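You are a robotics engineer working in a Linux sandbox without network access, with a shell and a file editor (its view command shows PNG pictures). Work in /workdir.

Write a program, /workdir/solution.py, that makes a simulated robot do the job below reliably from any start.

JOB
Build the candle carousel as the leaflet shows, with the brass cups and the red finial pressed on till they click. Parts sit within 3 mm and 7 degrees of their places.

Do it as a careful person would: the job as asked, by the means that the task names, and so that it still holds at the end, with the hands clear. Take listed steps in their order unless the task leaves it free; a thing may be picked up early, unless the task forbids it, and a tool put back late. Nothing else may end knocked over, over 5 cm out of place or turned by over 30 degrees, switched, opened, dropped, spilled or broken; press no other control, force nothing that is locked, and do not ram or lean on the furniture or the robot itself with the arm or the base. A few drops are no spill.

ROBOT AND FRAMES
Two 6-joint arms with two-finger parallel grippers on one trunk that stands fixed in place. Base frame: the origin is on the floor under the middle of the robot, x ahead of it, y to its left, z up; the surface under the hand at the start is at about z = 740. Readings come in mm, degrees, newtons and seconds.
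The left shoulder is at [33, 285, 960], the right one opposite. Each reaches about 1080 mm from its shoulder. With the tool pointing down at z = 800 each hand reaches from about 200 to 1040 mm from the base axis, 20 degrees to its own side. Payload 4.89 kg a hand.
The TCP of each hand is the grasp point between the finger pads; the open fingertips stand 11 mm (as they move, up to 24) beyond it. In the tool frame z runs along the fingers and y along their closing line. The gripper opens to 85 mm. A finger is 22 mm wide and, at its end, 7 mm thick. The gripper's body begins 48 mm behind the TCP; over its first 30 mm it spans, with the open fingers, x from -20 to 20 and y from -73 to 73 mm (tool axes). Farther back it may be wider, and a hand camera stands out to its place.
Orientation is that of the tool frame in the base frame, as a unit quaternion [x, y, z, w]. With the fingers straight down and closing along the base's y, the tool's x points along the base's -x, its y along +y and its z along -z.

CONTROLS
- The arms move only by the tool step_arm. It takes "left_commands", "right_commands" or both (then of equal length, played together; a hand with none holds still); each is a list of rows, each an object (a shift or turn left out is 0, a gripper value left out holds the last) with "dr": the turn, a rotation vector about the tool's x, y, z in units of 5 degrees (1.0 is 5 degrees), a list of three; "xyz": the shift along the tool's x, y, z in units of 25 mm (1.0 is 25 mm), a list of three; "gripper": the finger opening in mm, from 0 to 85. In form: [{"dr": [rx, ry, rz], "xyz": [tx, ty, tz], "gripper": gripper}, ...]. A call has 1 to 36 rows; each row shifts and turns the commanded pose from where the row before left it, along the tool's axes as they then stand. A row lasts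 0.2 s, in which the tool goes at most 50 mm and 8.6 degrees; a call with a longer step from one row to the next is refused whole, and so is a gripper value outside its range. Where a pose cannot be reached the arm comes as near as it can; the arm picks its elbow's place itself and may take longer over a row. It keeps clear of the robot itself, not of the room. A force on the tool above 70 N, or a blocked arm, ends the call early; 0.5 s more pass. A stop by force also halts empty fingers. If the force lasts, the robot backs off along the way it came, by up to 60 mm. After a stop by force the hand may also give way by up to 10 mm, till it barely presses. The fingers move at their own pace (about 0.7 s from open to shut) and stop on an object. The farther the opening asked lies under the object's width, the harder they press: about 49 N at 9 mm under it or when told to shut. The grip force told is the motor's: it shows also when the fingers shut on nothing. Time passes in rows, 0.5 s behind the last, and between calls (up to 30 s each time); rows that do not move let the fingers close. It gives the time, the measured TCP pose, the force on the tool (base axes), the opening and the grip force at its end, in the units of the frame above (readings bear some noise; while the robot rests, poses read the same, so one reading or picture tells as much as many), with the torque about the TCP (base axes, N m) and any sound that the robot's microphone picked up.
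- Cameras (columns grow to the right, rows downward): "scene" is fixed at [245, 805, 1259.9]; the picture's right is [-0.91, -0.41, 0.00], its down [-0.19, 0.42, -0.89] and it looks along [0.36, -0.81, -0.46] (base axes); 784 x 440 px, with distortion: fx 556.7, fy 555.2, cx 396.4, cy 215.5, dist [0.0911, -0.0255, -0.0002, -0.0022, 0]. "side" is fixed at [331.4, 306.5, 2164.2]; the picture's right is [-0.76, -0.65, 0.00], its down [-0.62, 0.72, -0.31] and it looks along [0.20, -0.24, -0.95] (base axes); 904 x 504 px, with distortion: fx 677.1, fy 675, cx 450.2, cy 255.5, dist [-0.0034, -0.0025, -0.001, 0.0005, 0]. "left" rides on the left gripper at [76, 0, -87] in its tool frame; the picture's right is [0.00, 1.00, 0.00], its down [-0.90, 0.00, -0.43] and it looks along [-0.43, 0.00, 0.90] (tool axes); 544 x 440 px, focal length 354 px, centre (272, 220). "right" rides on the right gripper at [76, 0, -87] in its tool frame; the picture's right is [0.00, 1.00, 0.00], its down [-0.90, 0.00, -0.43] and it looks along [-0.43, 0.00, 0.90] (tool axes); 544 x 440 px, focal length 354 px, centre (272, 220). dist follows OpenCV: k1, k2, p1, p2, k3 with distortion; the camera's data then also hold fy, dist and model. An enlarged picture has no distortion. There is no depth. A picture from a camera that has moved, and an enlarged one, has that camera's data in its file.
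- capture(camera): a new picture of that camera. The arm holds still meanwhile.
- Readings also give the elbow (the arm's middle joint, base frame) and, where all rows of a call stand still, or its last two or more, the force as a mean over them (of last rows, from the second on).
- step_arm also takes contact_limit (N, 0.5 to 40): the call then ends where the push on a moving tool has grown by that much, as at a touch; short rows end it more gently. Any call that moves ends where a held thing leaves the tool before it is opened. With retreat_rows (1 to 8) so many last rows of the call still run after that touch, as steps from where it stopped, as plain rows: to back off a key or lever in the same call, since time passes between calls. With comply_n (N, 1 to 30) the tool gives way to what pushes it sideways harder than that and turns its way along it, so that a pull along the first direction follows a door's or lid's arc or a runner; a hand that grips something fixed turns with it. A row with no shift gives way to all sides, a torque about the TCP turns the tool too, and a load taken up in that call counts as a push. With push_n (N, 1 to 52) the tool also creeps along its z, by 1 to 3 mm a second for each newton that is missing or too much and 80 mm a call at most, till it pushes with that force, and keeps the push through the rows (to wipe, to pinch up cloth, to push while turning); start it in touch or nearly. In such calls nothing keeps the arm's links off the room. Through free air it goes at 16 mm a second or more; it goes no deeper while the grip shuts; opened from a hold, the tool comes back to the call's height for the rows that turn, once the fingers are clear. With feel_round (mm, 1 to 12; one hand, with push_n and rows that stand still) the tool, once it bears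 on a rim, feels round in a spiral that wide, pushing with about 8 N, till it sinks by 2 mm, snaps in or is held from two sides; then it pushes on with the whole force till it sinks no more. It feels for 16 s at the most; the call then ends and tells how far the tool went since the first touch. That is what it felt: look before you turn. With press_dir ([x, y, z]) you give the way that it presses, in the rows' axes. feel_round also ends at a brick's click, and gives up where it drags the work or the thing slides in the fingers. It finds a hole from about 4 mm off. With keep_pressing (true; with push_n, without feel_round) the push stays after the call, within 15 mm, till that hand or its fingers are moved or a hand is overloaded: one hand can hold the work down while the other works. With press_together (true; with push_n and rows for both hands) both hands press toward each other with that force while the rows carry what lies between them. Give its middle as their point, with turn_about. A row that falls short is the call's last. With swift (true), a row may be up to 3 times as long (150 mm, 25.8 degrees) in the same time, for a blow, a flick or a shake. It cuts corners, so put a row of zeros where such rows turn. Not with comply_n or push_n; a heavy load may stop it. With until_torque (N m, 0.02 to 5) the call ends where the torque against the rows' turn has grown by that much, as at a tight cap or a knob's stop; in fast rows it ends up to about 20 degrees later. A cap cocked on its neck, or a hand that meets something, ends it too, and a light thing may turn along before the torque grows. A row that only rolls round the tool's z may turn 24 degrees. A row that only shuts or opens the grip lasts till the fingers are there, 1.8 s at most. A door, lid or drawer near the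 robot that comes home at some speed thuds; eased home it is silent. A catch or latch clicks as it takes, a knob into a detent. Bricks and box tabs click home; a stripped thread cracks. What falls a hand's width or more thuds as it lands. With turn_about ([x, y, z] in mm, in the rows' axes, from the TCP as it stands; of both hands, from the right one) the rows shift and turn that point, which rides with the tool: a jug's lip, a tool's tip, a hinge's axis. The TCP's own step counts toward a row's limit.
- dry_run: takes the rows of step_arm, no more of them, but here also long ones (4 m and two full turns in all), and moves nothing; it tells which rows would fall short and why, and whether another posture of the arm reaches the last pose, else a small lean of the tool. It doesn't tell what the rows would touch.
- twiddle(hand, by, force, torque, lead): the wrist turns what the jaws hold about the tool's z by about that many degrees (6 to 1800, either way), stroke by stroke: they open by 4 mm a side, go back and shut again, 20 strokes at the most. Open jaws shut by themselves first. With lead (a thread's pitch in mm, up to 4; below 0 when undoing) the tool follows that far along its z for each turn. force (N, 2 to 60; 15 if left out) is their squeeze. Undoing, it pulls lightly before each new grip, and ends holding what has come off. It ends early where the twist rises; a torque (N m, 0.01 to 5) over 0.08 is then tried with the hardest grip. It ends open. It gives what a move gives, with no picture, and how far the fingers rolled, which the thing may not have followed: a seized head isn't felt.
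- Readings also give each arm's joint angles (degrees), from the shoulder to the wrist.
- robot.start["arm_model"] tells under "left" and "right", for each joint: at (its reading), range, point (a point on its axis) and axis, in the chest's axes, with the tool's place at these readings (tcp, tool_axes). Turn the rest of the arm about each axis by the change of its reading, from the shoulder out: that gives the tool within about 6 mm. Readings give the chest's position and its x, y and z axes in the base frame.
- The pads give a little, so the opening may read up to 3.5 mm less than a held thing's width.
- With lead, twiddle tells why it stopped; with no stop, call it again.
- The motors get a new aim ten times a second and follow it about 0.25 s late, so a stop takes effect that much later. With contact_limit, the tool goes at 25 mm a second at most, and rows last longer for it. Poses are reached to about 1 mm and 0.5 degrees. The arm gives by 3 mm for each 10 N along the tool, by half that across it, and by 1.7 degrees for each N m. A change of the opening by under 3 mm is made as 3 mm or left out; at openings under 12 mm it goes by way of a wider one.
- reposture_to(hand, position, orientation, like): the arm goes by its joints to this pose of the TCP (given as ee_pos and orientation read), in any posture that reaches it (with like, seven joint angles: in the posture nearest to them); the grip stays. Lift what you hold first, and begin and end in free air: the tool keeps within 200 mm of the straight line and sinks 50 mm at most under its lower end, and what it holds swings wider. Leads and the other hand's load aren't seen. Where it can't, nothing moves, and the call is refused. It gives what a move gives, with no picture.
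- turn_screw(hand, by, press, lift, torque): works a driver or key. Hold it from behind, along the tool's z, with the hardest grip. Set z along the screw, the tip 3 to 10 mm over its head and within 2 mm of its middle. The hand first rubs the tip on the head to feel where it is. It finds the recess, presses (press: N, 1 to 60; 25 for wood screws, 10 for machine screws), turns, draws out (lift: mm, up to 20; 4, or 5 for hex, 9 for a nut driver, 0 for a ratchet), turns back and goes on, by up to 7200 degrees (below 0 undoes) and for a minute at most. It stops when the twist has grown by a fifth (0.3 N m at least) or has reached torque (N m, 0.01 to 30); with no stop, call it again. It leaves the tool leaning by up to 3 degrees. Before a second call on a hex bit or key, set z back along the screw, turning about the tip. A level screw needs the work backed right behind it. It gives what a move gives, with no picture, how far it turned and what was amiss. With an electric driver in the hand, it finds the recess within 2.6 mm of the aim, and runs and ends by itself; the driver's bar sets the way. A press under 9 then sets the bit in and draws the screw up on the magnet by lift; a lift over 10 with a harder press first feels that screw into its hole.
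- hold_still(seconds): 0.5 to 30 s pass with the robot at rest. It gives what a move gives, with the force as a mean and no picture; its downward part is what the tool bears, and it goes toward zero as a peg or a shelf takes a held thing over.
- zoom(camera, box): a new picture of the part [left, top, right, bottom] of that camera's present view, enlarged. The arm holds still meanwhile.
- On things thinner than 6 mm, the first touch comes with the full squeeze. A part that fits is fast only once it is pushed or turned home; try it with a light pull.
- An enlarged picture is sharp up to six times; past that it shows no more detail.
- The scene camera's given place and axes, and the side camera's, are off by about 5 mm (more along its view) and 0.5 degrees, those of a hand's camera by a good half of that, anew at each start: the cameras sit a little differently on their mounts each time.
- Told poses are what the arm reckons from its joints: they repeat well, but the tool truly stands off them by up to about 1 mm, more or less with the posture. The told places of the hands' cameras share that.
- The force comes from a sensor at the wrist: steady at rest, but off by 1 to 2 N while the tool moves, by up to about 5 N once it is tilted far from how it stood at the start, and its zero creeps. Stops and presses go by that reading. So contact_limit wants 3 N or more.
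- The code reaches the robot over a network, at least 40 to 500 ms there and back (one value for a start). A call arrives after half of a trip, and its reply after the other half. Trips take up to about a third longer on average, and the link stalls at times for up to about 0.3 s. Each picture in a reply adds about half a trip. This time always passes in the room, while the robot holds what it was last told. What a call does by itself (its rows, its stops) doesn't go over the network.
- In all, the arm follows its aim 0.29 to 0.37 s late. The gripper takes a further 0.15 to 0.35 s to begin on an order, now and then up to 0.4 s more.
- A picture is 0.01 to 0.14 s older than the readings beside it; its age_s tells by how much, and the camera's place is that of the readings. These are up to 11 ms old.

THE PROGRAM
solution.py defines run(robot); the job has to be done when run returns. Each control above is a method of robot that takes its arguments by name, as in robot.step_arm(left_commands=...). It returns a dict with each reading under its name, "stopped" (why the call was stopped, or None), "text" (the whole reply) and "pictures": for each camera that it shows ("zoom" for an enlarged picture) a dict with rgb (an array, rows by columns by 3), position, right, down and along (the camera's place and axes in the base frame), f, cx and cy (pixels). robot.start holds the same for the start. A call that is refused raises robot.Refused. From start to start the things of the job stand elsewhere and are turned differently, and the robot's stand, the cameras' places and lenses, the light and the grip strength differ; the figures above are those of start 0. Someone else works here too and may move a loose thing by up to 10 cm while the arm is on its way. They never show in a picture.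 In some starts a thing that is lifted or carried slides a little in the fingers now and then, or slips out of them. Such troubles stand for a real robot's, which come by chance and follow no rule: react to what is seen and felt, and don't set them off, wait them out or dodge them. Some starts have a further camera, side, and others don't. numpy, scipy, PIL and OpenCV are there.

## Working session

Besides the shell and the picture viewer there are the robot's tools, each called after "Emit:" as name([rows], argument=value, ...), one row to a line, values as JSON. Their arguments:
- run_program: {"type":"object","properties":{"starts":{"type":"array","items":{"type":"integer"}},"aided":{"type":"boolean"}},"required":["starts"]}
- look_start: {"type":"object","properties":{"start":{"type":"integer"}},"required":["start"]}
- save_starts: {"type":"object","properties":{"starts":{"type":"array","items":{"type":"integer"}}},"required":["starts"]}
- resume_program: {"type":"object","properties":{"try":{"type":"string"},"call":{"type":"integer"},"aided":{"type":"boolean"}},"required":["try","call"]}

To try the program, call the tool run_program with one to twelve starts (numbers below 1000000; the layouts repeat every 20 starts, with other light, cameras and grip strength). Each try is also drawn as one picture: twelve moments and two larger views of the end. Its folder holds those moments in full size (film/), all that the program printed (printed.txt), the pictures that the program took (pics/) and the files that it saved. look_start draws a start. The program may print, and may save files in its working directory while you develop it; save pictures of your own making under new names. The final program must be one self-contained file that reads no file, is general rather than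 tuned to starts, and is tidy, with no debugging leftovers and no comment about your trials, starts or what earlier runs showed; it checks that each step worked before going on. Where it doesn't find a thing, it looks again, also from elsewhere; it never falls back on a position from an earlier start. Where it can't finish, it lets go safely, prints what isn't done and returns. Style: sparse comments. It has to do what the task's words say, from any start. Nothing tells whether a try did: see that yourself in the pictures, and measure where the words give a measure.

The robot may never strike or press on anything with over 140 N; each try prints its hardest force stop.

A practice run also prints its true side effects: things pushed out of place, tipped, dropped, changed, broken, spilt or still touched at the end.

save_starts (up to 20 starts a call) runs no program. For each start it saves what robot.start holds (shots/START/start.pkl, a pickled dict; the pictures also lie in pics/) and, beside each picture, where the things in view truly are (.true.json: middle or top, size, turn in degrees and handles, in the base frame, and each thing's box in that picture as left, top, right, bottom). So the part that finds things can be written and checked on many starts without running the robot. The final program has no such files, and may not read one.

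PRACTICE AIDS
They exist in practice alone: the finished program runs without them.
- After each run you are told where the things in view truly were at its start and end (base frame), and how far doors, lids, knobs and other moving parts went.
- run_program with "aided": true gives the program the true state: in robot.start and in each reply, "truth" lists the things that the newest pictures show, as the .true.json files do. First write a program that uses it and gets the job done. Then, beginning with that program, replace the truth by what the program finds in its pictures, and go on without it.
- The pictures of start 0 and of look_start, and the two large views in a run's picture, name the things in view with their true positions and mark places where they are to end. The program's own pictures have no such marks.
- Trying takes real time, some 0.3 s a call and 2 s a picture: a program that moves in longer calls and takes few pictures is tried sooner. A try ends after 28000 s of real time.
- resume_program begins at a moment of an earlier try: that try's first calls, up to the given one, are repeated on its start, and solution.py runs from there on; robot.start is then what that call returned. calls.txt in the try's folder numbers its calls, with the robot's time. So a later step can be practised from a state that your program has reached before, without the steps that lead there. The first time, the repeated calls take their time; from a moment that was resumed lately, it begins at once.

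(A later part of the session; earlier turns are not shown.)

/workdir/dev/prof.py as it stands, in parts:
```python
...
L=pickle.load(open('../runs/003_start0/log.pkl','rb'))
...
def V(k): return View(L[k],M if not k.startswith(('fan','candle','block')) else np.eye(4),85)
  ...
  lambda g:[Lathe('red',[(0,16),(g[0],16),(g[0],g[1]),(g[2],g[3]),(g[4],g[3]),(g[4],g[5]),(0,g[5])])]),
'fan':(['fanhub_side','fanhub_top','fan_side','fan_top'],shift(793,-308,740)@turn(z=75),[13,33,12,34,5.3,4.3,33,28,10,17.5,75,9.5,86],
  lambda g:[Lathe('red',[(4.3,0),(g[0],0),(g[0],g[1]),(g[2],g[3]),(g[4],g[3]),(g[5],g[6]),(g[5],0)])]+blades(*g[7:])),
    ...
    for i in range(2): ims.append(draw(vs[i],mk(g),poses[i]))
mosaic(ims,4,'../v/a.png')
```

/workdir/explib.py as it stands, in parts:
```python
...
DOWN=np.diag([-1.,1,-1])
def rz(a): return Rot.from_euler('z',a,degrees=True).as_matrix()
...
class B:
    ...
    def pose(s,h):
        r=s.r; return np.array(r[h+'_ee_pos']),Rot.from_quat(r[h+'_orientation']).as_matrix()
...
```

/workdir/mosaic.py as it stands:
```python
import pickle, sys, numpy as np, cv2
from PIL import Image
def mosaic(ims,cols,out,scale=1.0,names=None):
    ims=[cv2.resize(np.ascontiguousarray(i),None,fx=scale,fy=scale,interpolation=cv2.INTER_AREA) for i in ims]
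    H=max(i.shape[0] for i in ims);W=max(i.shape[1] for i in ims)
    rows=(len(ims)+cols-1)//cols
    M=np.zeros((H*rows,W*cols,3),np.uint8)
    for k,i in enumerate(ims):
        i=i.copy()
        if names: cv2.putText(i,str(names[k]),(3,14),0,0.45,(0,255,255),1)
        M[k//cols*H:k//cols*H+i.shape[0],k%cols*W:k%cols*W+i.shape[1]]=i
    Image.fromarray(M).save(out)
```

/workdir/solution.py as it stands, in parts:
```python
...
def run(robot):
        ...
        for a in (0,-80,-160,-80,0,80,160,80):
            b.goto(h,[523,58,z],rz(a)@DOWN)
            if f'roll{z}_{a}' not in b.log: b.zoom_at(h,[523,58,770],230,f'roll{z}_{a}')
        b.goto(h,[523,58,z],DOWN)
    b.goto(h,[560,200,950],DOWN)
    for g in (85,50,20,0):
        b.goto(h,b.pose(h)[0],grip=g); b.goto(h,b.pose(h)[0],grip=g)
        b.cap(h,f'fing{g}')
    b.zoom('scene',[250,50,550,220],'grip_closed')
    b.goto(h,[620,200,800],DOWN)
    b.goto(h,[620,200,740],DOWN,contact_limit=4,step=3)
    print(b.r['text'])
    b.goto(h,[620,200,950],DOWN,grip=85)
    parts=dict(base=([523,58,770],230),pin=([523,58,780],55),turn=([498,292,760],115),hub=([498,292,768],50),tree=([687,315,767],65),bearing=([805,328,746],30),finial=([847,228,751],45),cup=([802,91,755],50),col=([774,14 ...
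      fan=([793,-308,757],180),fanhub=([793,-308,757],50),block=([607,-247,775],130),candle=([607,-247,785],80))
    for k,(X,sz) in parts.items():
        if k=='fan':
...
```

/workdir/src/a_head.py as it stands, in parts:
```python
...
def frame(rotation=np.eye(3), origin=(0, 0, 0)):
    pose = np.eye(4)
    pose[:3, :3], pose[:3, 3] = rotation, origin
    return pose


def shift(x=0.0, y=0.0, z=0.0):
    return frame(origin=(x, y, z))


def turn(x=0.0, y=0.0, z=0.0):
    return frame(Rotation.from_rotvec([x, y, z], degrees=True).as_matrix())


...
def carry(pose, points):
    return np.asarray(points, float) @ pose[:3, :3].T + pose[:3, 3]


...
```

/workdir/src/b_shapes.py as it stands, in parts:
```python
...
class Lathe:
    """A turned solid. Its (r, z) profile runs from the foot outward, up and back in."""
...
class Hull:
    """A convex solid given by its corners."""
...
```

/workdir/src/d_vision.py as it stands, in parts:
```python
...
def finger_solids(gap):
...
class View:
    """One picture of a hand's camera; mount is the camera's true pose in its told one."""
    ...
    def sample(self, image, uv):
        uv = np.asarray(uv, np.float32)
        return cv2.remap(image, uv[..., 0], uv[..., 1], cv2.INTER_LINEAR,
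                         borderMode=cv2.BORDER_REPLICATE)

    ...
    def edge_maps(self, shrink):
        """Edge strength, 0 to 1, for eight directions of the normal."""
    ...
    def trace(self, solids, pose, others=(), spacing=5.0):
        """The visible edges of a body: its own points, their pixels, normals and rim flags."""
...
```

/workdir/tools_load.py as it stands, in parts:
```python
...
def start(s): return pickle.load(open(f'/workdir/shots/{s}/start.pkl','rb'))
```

View /workdir/v/a.png

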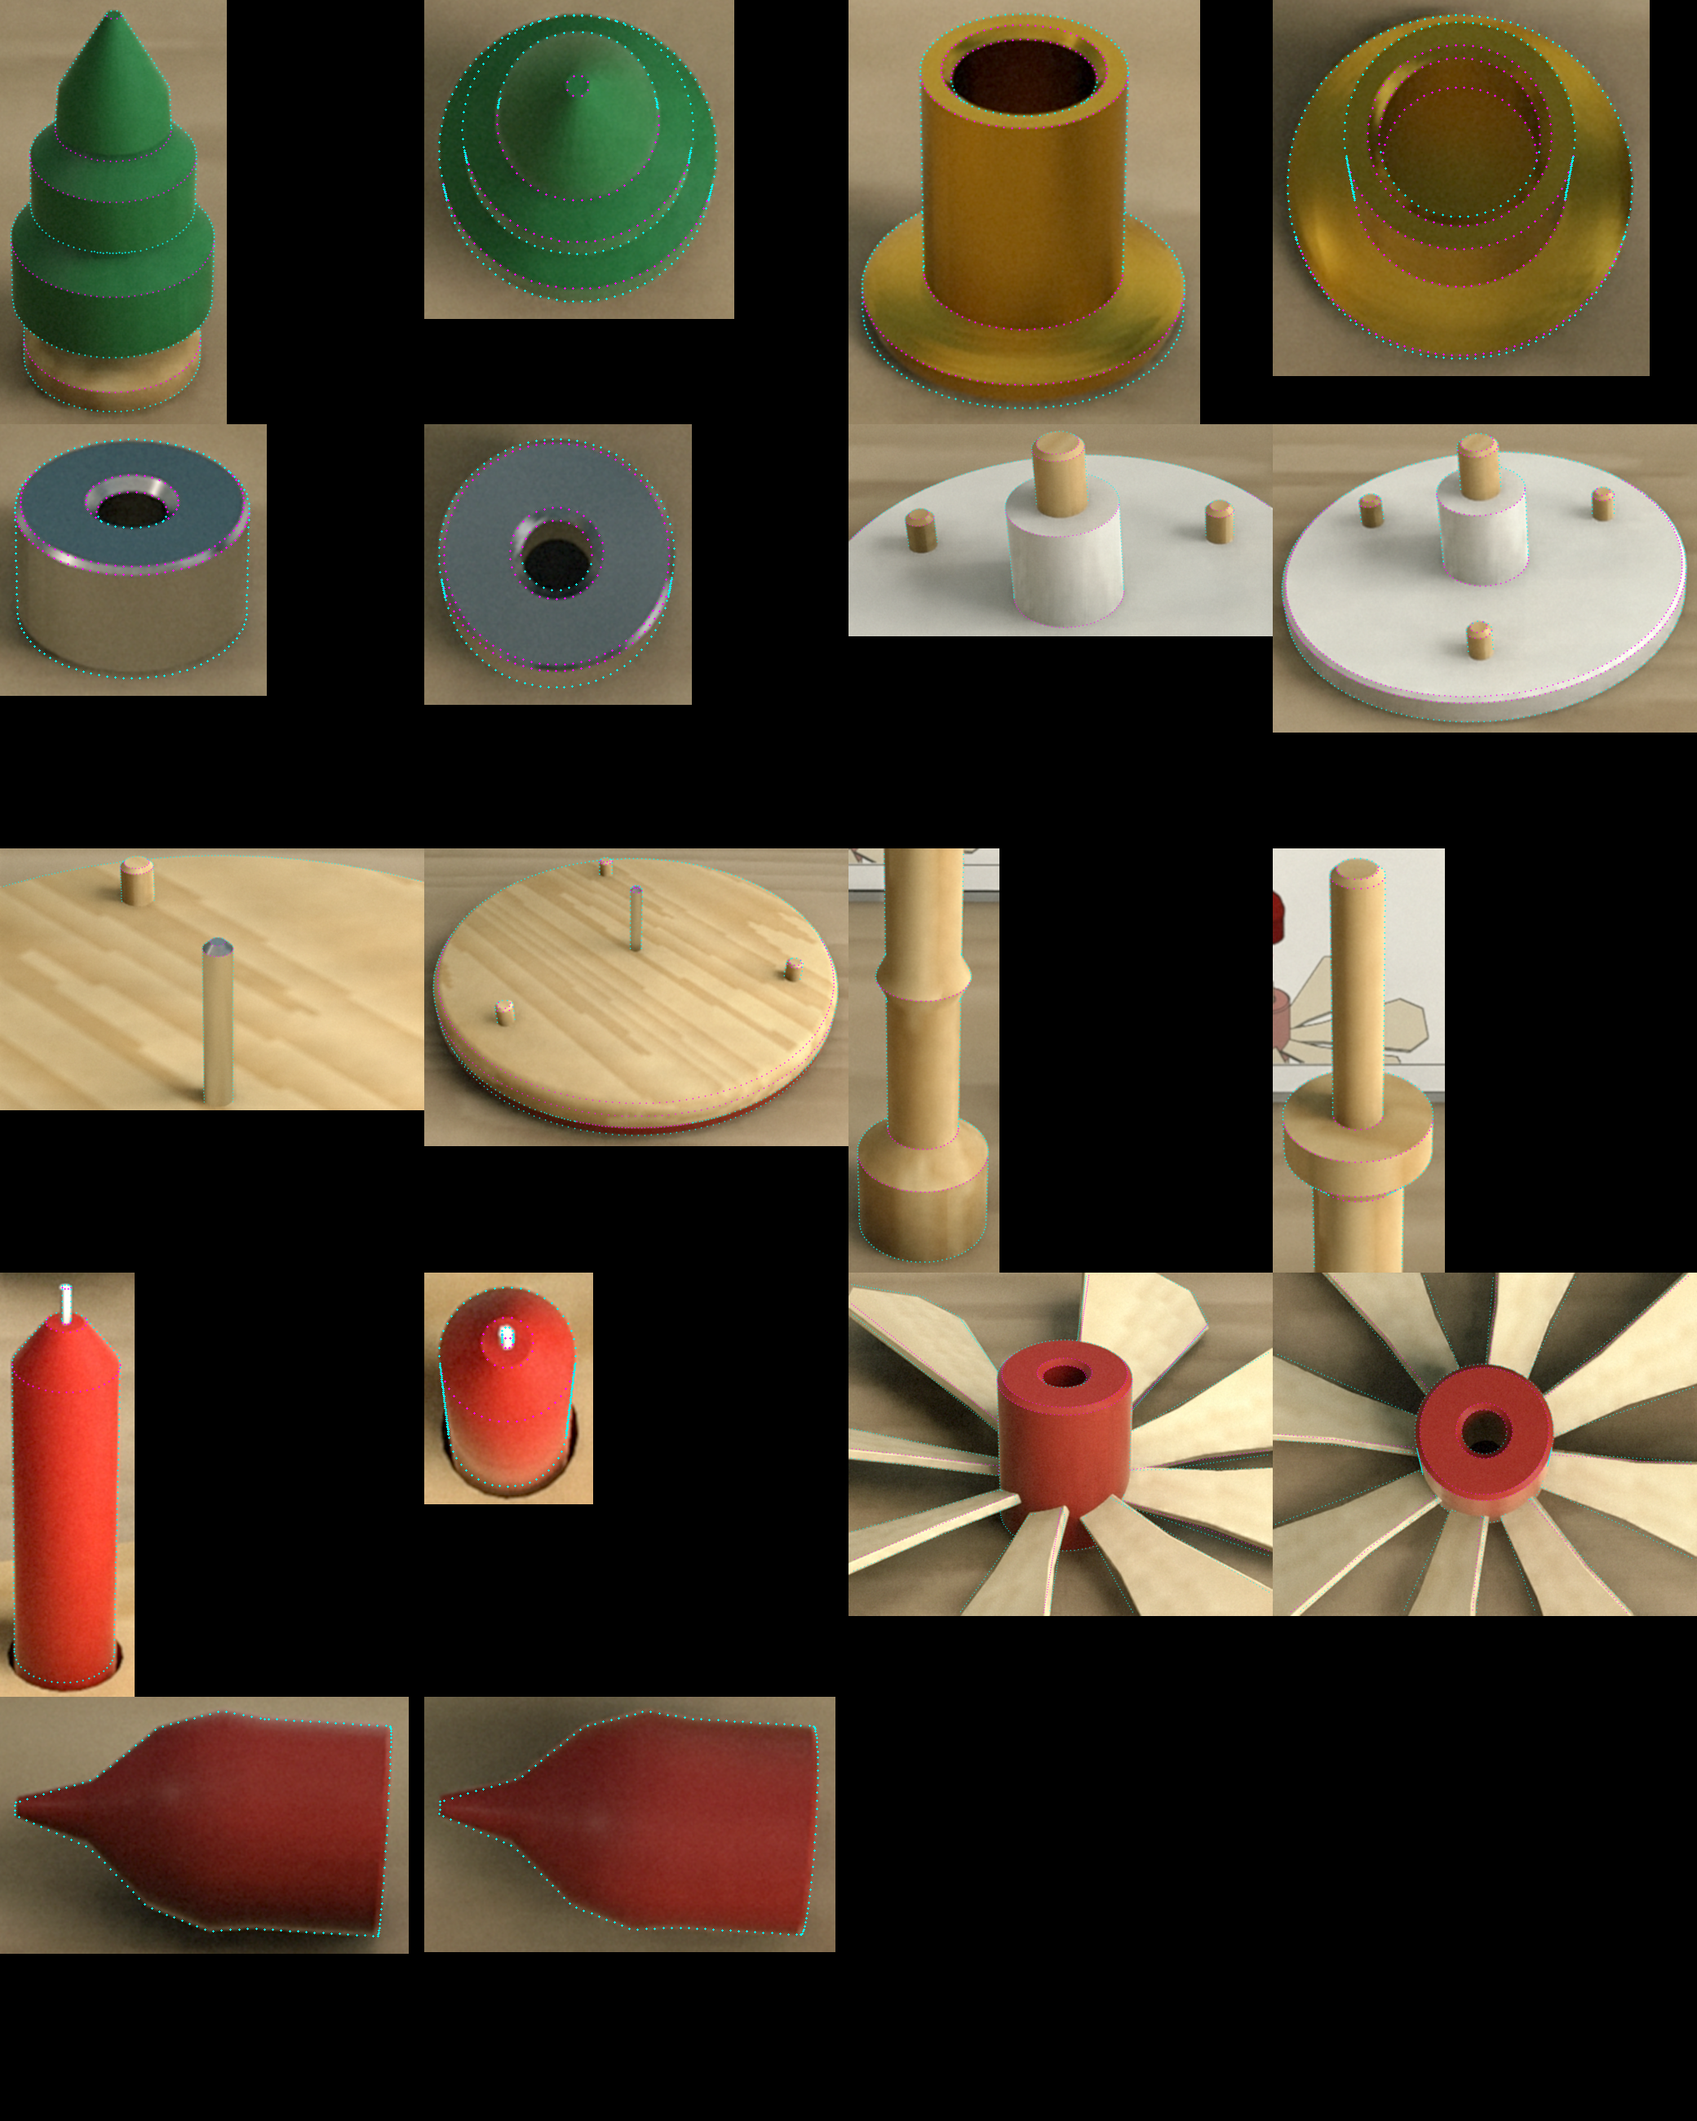

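```bash
cd /workdir; cat explib.py > solution.py; cat >> solution.py <<'E'
def run(robot):
    np.set_printoptions(suppress=True,precision=2,linewidth=170)
    b=B(robot); h='left'
    CR=np.array([[0,1,0],[-0.90298,0,-0.42969],[-0.42969,0,0.90298]]).T
    cmd=[np.array(robot.start['left_ee_pos']),DOWN.copy()]
    def rep(tag,cam=False):
        s=f"{tag} t={b.r['time_s']} tcp-cmd {b.pose(h)[0]-cmd[0]} rot {np.degrees(Rot.from_matrix(b.pose(h)[1]@cmd[1].T).as_rotvec())}"
        if cam:
            p=robot.capture(camera=h)['pictures'][h]
            R=np.stack([p['right'],p['down'],p['along']],1)@CR.T
            s+=f" cam {p['position']-R@[76.3,0,-87.5]-cmd[0]} {np.degrees(Rot.from_matrix(R@cmd[1].T).as_rotvec())}"
        print(s)
    def mv(d,n=1,still=0,yaw=0,**kw):
        rows=[]
        for i in range(n):
            rows.append({'xyz':(cmd[1].T@np.array(d)/n/25).tolist(),'dr':[0,0,-yaw/n/5]}); cmd[1]=rz(yaw/n)@cmd[1]
        cmd[0]=cmd[0]+d
        b.r=robot.step_arm(left_commands=rows+[{'xyz':[0,0,0]}]*still,**kw)
    def hold(t=0.5): b.r=robot.hold_still(seconds=t)
    rep('start',True)
    for d in ([100,0,0],[0,100,0],[0,0,-100],[-100,0,0],[0,-100,0]):
        mv(d,3); rep(d,True); hold(); rep('  hold',True)
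    mv([0,0,0],4,yaw=90); rep('yaw',True); hold(); rep('  hold',True)
    for d in [[0.2,0,0]]*4+[[0,0.2,0]]*4+[[0,-1,0],[0,1,0],[0,0,-10],[0,0,-10],[0,0,10]]:
        mv(d,1,2); rep(d)
    rep('end',True)
    for rows in ([{'xyz':[0,0,1]}],[{'xyz':[0,30,0]}],[{'xyz':[0,0,0],'dr':[0,0,50]}],[{'xyz':[0,-17,0]}],[{'xyz':[0,0,0],'dr':[0,-17,0]}]):
        r=robot.dry_run(left_commands=rows); print(r)
    print(b.r['text'][-420:])
E
```

```text
(no output)
```

Emit:
run_program(starts=[0])

```text
start 0: the program ran to its end; ended at 35 s after 44 calls; force stops 0; side effects: none; picture: runs/004_start0/film.png
truly, at the start (base frame, mm): carousel base middle [523.0, 58.0, 769.0], turned 44.0 degrees; steel bearing middle [805.0, 328.0, 746.0], turned -58.0 degrees; white turntable middle [498.0, 292.0, 762.0], turned 153.0 degrees; wooden fir tree middle [762.0, 25.0, 767.0], turned -13.0 degrees; wooden fir tree middle [687.0, 315.0, 767.0], turned 174.0 degrees; wooden fir tree middle [705.0, 208.0, 767.0], turned 3.0 degrees; turned column middle [774.0, 147.0, 817.0], turned 72.0 degrees; fan wheel middle [793.0, -308.0, 757.0], turned 75.0 degrees; small red candle middle [595.0, -203.0, 781.0], turned 105.0 degrees; small red candle middle [607.0, -247.0, 781.0], turned 105.0 degrees; small red candle middle [618.0, -290.0, 781.0], turned 105.0 degrees; red finial middle [847.0, 228.0, 751.0], turned -93.0 degrees; brass candle cup middle [729.0, -47.0, 755.0], turned 123.0 degrees; brass candle cup middle [802.0, 91.0, 755.0], turned 32.0 degrees; brass candle cup middle [808.0, -102.0, 755.0], turned 63.0 degrees; candle block middle [607.0, -247.0, 751.0], turned 105.0 degrees
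truly, at the end (base frame, mm): carousel base middle [523.0, 58.0, 769.0], turned 44.0 degrees; steel bearing middle [805.0, 328.0, 746.0], turned -58.0 degrees; white turntable middle [498.0, 292.0, 762.0], turned 153.0 degrees; wooden fir tree middle [762.0, 25.0, 767.0], turned -13.0 degrees; wooden fir tree middle [687.0, 315.0, 767.0], turned 174.0 degrees; wooden fir tree middle [705.0, 208.0, 767.0], turned 3.0 degrees; turned column middle [774.0, 147.0, 817.0], turned 72.0 degrees; fan wheel middle [793.0, -308.0, 757.0], turned 75.0 degrees; small red candle middle [595.0, -203.0, 781.0], turned 105.0 degrees; small red candle middle [607.0, -247.0, 781.0], turned 105.0 degrees; small red candle middle [618.0, -290.0, 781.0], turned 105.0 degrees; red finial middle [847.0, 228.0, 751.0], turned -93.0 degrees; brass candle cup middle [729.0, -47.0, 755.0], turned 123.0 degrees; brass candle cup middle [802.0, 91.0, 755.0], turned 32.0 degrees; brass candle cup middle [808.0, -102.0, 755.0], turned 63.0 degrees; candle block middle [607.0, -247.0, 751.0], turned 105.0 degrees
 [-0.12 -0.89 -0.6 ] [ 0.07  0.15 -0.16]
[0.2, 0, 0] t=18.4 tcp-cmd [-0.2 -0.1  0. ] rot [ 0.    0.16 -0.08]
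[0.2, 0, 0] t=19.7 tcp-cmd [-0.4 -0.1  0. ] rot [ 0.    0.16 -0.08]
[0.2, 0, 0] t=21.0 tcp-cmd [-0.6 -0.1  0. ] rot [ 0.    0.16 -0.08]
[0.2, 0, 0] t=22.4 tcp-cmd [0.2 0.4 0. ] rot [ 0.    0.16 -0.08]
[0, 0.2, 0] t=23.7 tcp-cmd [0.2 0.2 0.1] rot [ 0.    0.16 -0.08]
[0, 0.2, 0] t=25.0 tcp-cmd [0.2 0.  0. ] rot [ 0.    0.16 -0.08]
[0, 0.2, 0] t=26.4 tcp-cmd [ 0.2 -0.2  0. ] rot [ 0.    0.16 -0.08]
[0, 0.2, 0] t=27.7 tcp-cmd [-0.3  0.4  0.1] rot [ 0.    0.16 -0.08]
[0, -1, 0] t=29.0 tcp-cmd [0.2 0.4 0.3] rot [ 0.    0.16 -0.08]
[0, 1, 0] t=30.3 tcp-cmd [-0.2  0.5  0. ] rot [ 0.    0.16 -0.08]
[0, 0, -10] t=31.7 tcp-cmd [-0.1  0.4  0. ] rot [ 0.    0.16 -0.08]
[0, 0, -10] t=33.0 tcp-cmd [-0.   0.4  0. ] rot [ 0.    0.16 -0.08]
[0, 0, 10] t=34.3 tcp-cmd [-0.1  0.4  0.4] rot [ 0.    0.16 -0.08]
end t=34.3 tcp-cmd [-0.1  0.4  0.4] rot [ 0.    0.16 -0.08] cam [-0.25 -0.49 -0.4 ] [ 0.07  0.16 -0.14]
{'stopped': None, 'text': 'every row is in reach', 'every row is in reach': '', 'pictures': {}}
{'stopped': None, 'text': 'left hand would fall short: row 1 (row 1: joint 6 at its end (1 is at the shoulder); short by 112.0 mm and 0.0 degrees; another posture of the arm reaches the last pose)', 'left hand would fall short': 'row 1 (row 1: joint 6 at its end (1 is at the shoulder); short by 112.0 mm and 0.0 degrees; another posture of the arm reaches the last pose)', 'pictures': {}}
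{'stopped': None, 'text': 'every row is in reach', 'every row is in reach': '', 'pictures': {}}
{'stopped': None, 'text': 'left hand would fall short: row 1 (row 1: joint 3 at its end (1 is at the shoulder); short by 66.0 mm and 0.0 degrees; no clear posture reaches the last pose from here)', 'left hand would fall short': 'row 1 (row 1: joint 3 at its end (1 is at the shoulder); short by 66.0 mm and 0.0 degrees; no clear posture reaches the last pose from here)', 'pictures': {}}
{'stopped': None, 'text': 'every row is in reach', 'every row is in reach': '', 'pictures': {}}
0, 0.001]
right_force: [-0.1, 0.3, 0.2]
right_mean force: [-0.13, 0.25, 0.25]
right_ft_torque: [-0.06, -0.01, 0.0]
right_finger_gap: 85.3
right_finger_force: 0.1
right_joint angles: [2.6, 3.0, 0.0, 104.2, 107.3, 90.0, 2.5]
right_elbow: [82.1, -412.1, 1384.0]
left joints allow a turn about the tool's z of: [270.0, -70.0]
chest position: [0.1, -0.2, 960.0]
chest axes: [[1.0, 0.0, 0.0], [0.0, 1.0, 0.0], [0.0, 0.0, 1.0]]
```

```bash
cd /workdir; head -13 runs/004_start0/printed.txt
```

```text
start t=0.0 tcp-cmd [0. 0. 0.] rot [0. 0. 0.] cam [-0.26 -1.1  -0.77] [-0.04  0.05 -0.03]
[100, 0, 0] t=1.5 tcp-cmd [-0.4  0.2  0.5] rot [0.   0.23 0.  ] cam [-0.39 -0.63 -0.75] [-0.    0.19 -0.02]
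  hold t=2.8 tcp-cmd [-0.4  0.4  0.1] rot [0. 0. 0.] cam [-0.72 -0.67 -1.01] [-0.02  0.08 -0.03]
[0, 100, 0] t=4.2 tcp-cmd [-0.2  0.2  0.1] rot [-0.23  0.    0.  ] cam [-0.29 -0.58 -0.88] [-0.12  0.06 -0.  ]
  hold t=5.5 tcp-cmd [-0.2  0.   0. ] rot [0. 0. 0.] cam [-0.19 -0.86 -0.79] [-0.03  0.06 -0.02]
[0, 0, -100] t=7.0 tcp-cmd [ 0.2 -0.4 -0.5] rot [0.   0.11 0.  ] cam [-0.24 -1.24 -1.33] [-0.01  0.09 -0.01]
  hold t=8.3 tcp-cmd [ 0.1 -0.4 -0.2] rot [0. 0. 0.] cam [-0.39 -1.34 -0.99] [-0.01  0.06 -0.02]
[-100, 0, 0] t=9.8 tcp-cmd [-0.1  0.2  0.4] rot [ 0.   -0.23  0.  ] cam [-0.42 -0.64 -0.53] [-0.03 -0.05  0.  ]
  hold t=11.1 tcp-cmd [0.  0.1 0. ] rot [0. 0. 0.] cam [-0.2  -0.67 -0.88] [-0.01  0.06 -0.04]
[0, -100, 0] t=12.6 tcp-cmd [-0.1 -0.  -0.1] rot [0.23 0.11 0.  ] cam [-0.22 -0.73 -0.6 ] [ 0.08  0.07 -0.04]
  hold t=13.9 tcp-cmd [-0.1 -0.   0. ] rot [0. 0. 0.] cam [-0.3  -0.75 -0.58] [-0.01  0.06 -0.03]
yaw t=15.6 tcp-cmd [ 0.  -0.1  0. ] rot [0.   0.16 0.08] cam [-0.05 -0.79 -0.6 ] [0.07 0.17 0.  ]
  hold t=16.9 tcp-cmd [ 0.  -0.1  0. ] rot [ 0.    0.16 -0.08] cam [-0.12 -0.89 -0.6 ] [ 0.07  0.15 -0.16]
```

```bash
cd /workdir/dev; cat > fanfit.py <<'E'
import sys; sys.argv=['x']
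src=open('prof.py').read().replace("mosaic(ims,4,'../v/a.png')","")
exec(src)
vs=[V('fan_side'),V('fan_top')]
hub=Lathe('red',[(4.3,0),(13.1,0),(13.1,33),(12.1,34),(5.3,34),(4.3,33),(4.3,0)])
from scipy.optimize import minimize
maps=[[cv2.GaussianBlur(m,(0,0),0.8) for m in v.edge_maps(1)] for v in vs]
offs=[(1.1,-0.75),(-0.8,-0.7)]
def bl(g): 
    pitch,zc,w,rw,wt,R,w0,yaw=g
    return [Hull('ply',carry(turn(z=45*k+yaw)@shift(z=zc)@turn(x=pitch),[(x,s*y,z) for x,y in((22,w0),(rw,w),(R,wt)) for s in(-1,1) for z in(-1,1)])) for k in range(8)]
def cost(g):
    s=0
    for v,m,o in zip(vs,maps,offs):
        p,uv,n,rim=v.trace([hub]+bl(g),shift(793+o[0],-308+o[1],740)@turn(z=75),spacing=6)
        b=np.round(np.arctan2(n[:,1],n[:,0])*8/np.pi).astype(int)%8
        val=np.stack([v.sample(k,uv[None])[0] for k in m])[b,np.arange(len(b))]
        s+=val[rim].mean()
    return -s
for g0 in ([30,10,17.5,74,10,85,5,0],[28,12,17,75,10,85,5,0]):
    r=minimize(cost,g0,method='Nelder-Mead',options=dict(maxfev=450,initial_simplex=np.r_[[g0],g0+np.diag([3,1,1,2,1,1,1,.5])]))
    print(r.x,r.fun)
E
python3 fanfit.py
cat > gripview.py <<'E'
import sys; sys.argv=['x']
exec(open('prof.py').read().replace("mosaic(ims,4,'../v/a.png')",""))
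p=L['grip_closed']; v=View(p,np.eye(4),0); r=p['read']
T=frame(Rotation.from_quat(r['left_orientation']).as_matrix(),r['left_ee_pos']); v.gripper=([],np.eye(4))
cam=Hull('black',carry(CAMERA_ON_TOOL,[(x,y,z) for x in(-23,23) for y in(-23,23) for z in(-32,2)]))
body=Lathe('black',[(0,-290),(42,-290),(42,-75),(30,-48),(0,-48)])
ims=[]
im=v.rgb.copy(); im=(255*(im/255.)**0.5).astype(np.uint8)
for s in finger_solids(0)+[cam,body]:
    _,uv,n,rim=v.trace([s],T,spacing=4)
    for a in uv[rim]: cv2.circle(im,tuple(np.round(a).astype(int)),1,(0,255,255),-1)
ims.append(im[:,150:694])
for k,g in(('fing20',20),('fing50',50)):
    v=View(L[k],M,g); v.gripper=([],np.eye(4)); im=(255*(v.rgb/255.)**0.6).astype(np.uint8)
    _,uv,n,rim=v.trace(finger_solids(g),v.tool,spacing=4)
    for a in uv[rim]: cv2.circle(im,tuple(np.round(a).astype(int)),1,(0,255,255),-1)
    ims.append(im)
mosaic(ims,3,'../v/a.png')
E
python3 gripview.py
```

```text
[23.99  8.85 16.42 75.1   9.17 86.22  4.47  0.55] -1.501762866973877
[24.    8.87 16.43 75.03  9.16 86.2   4.44  0.54] -1.5020358562469482
```

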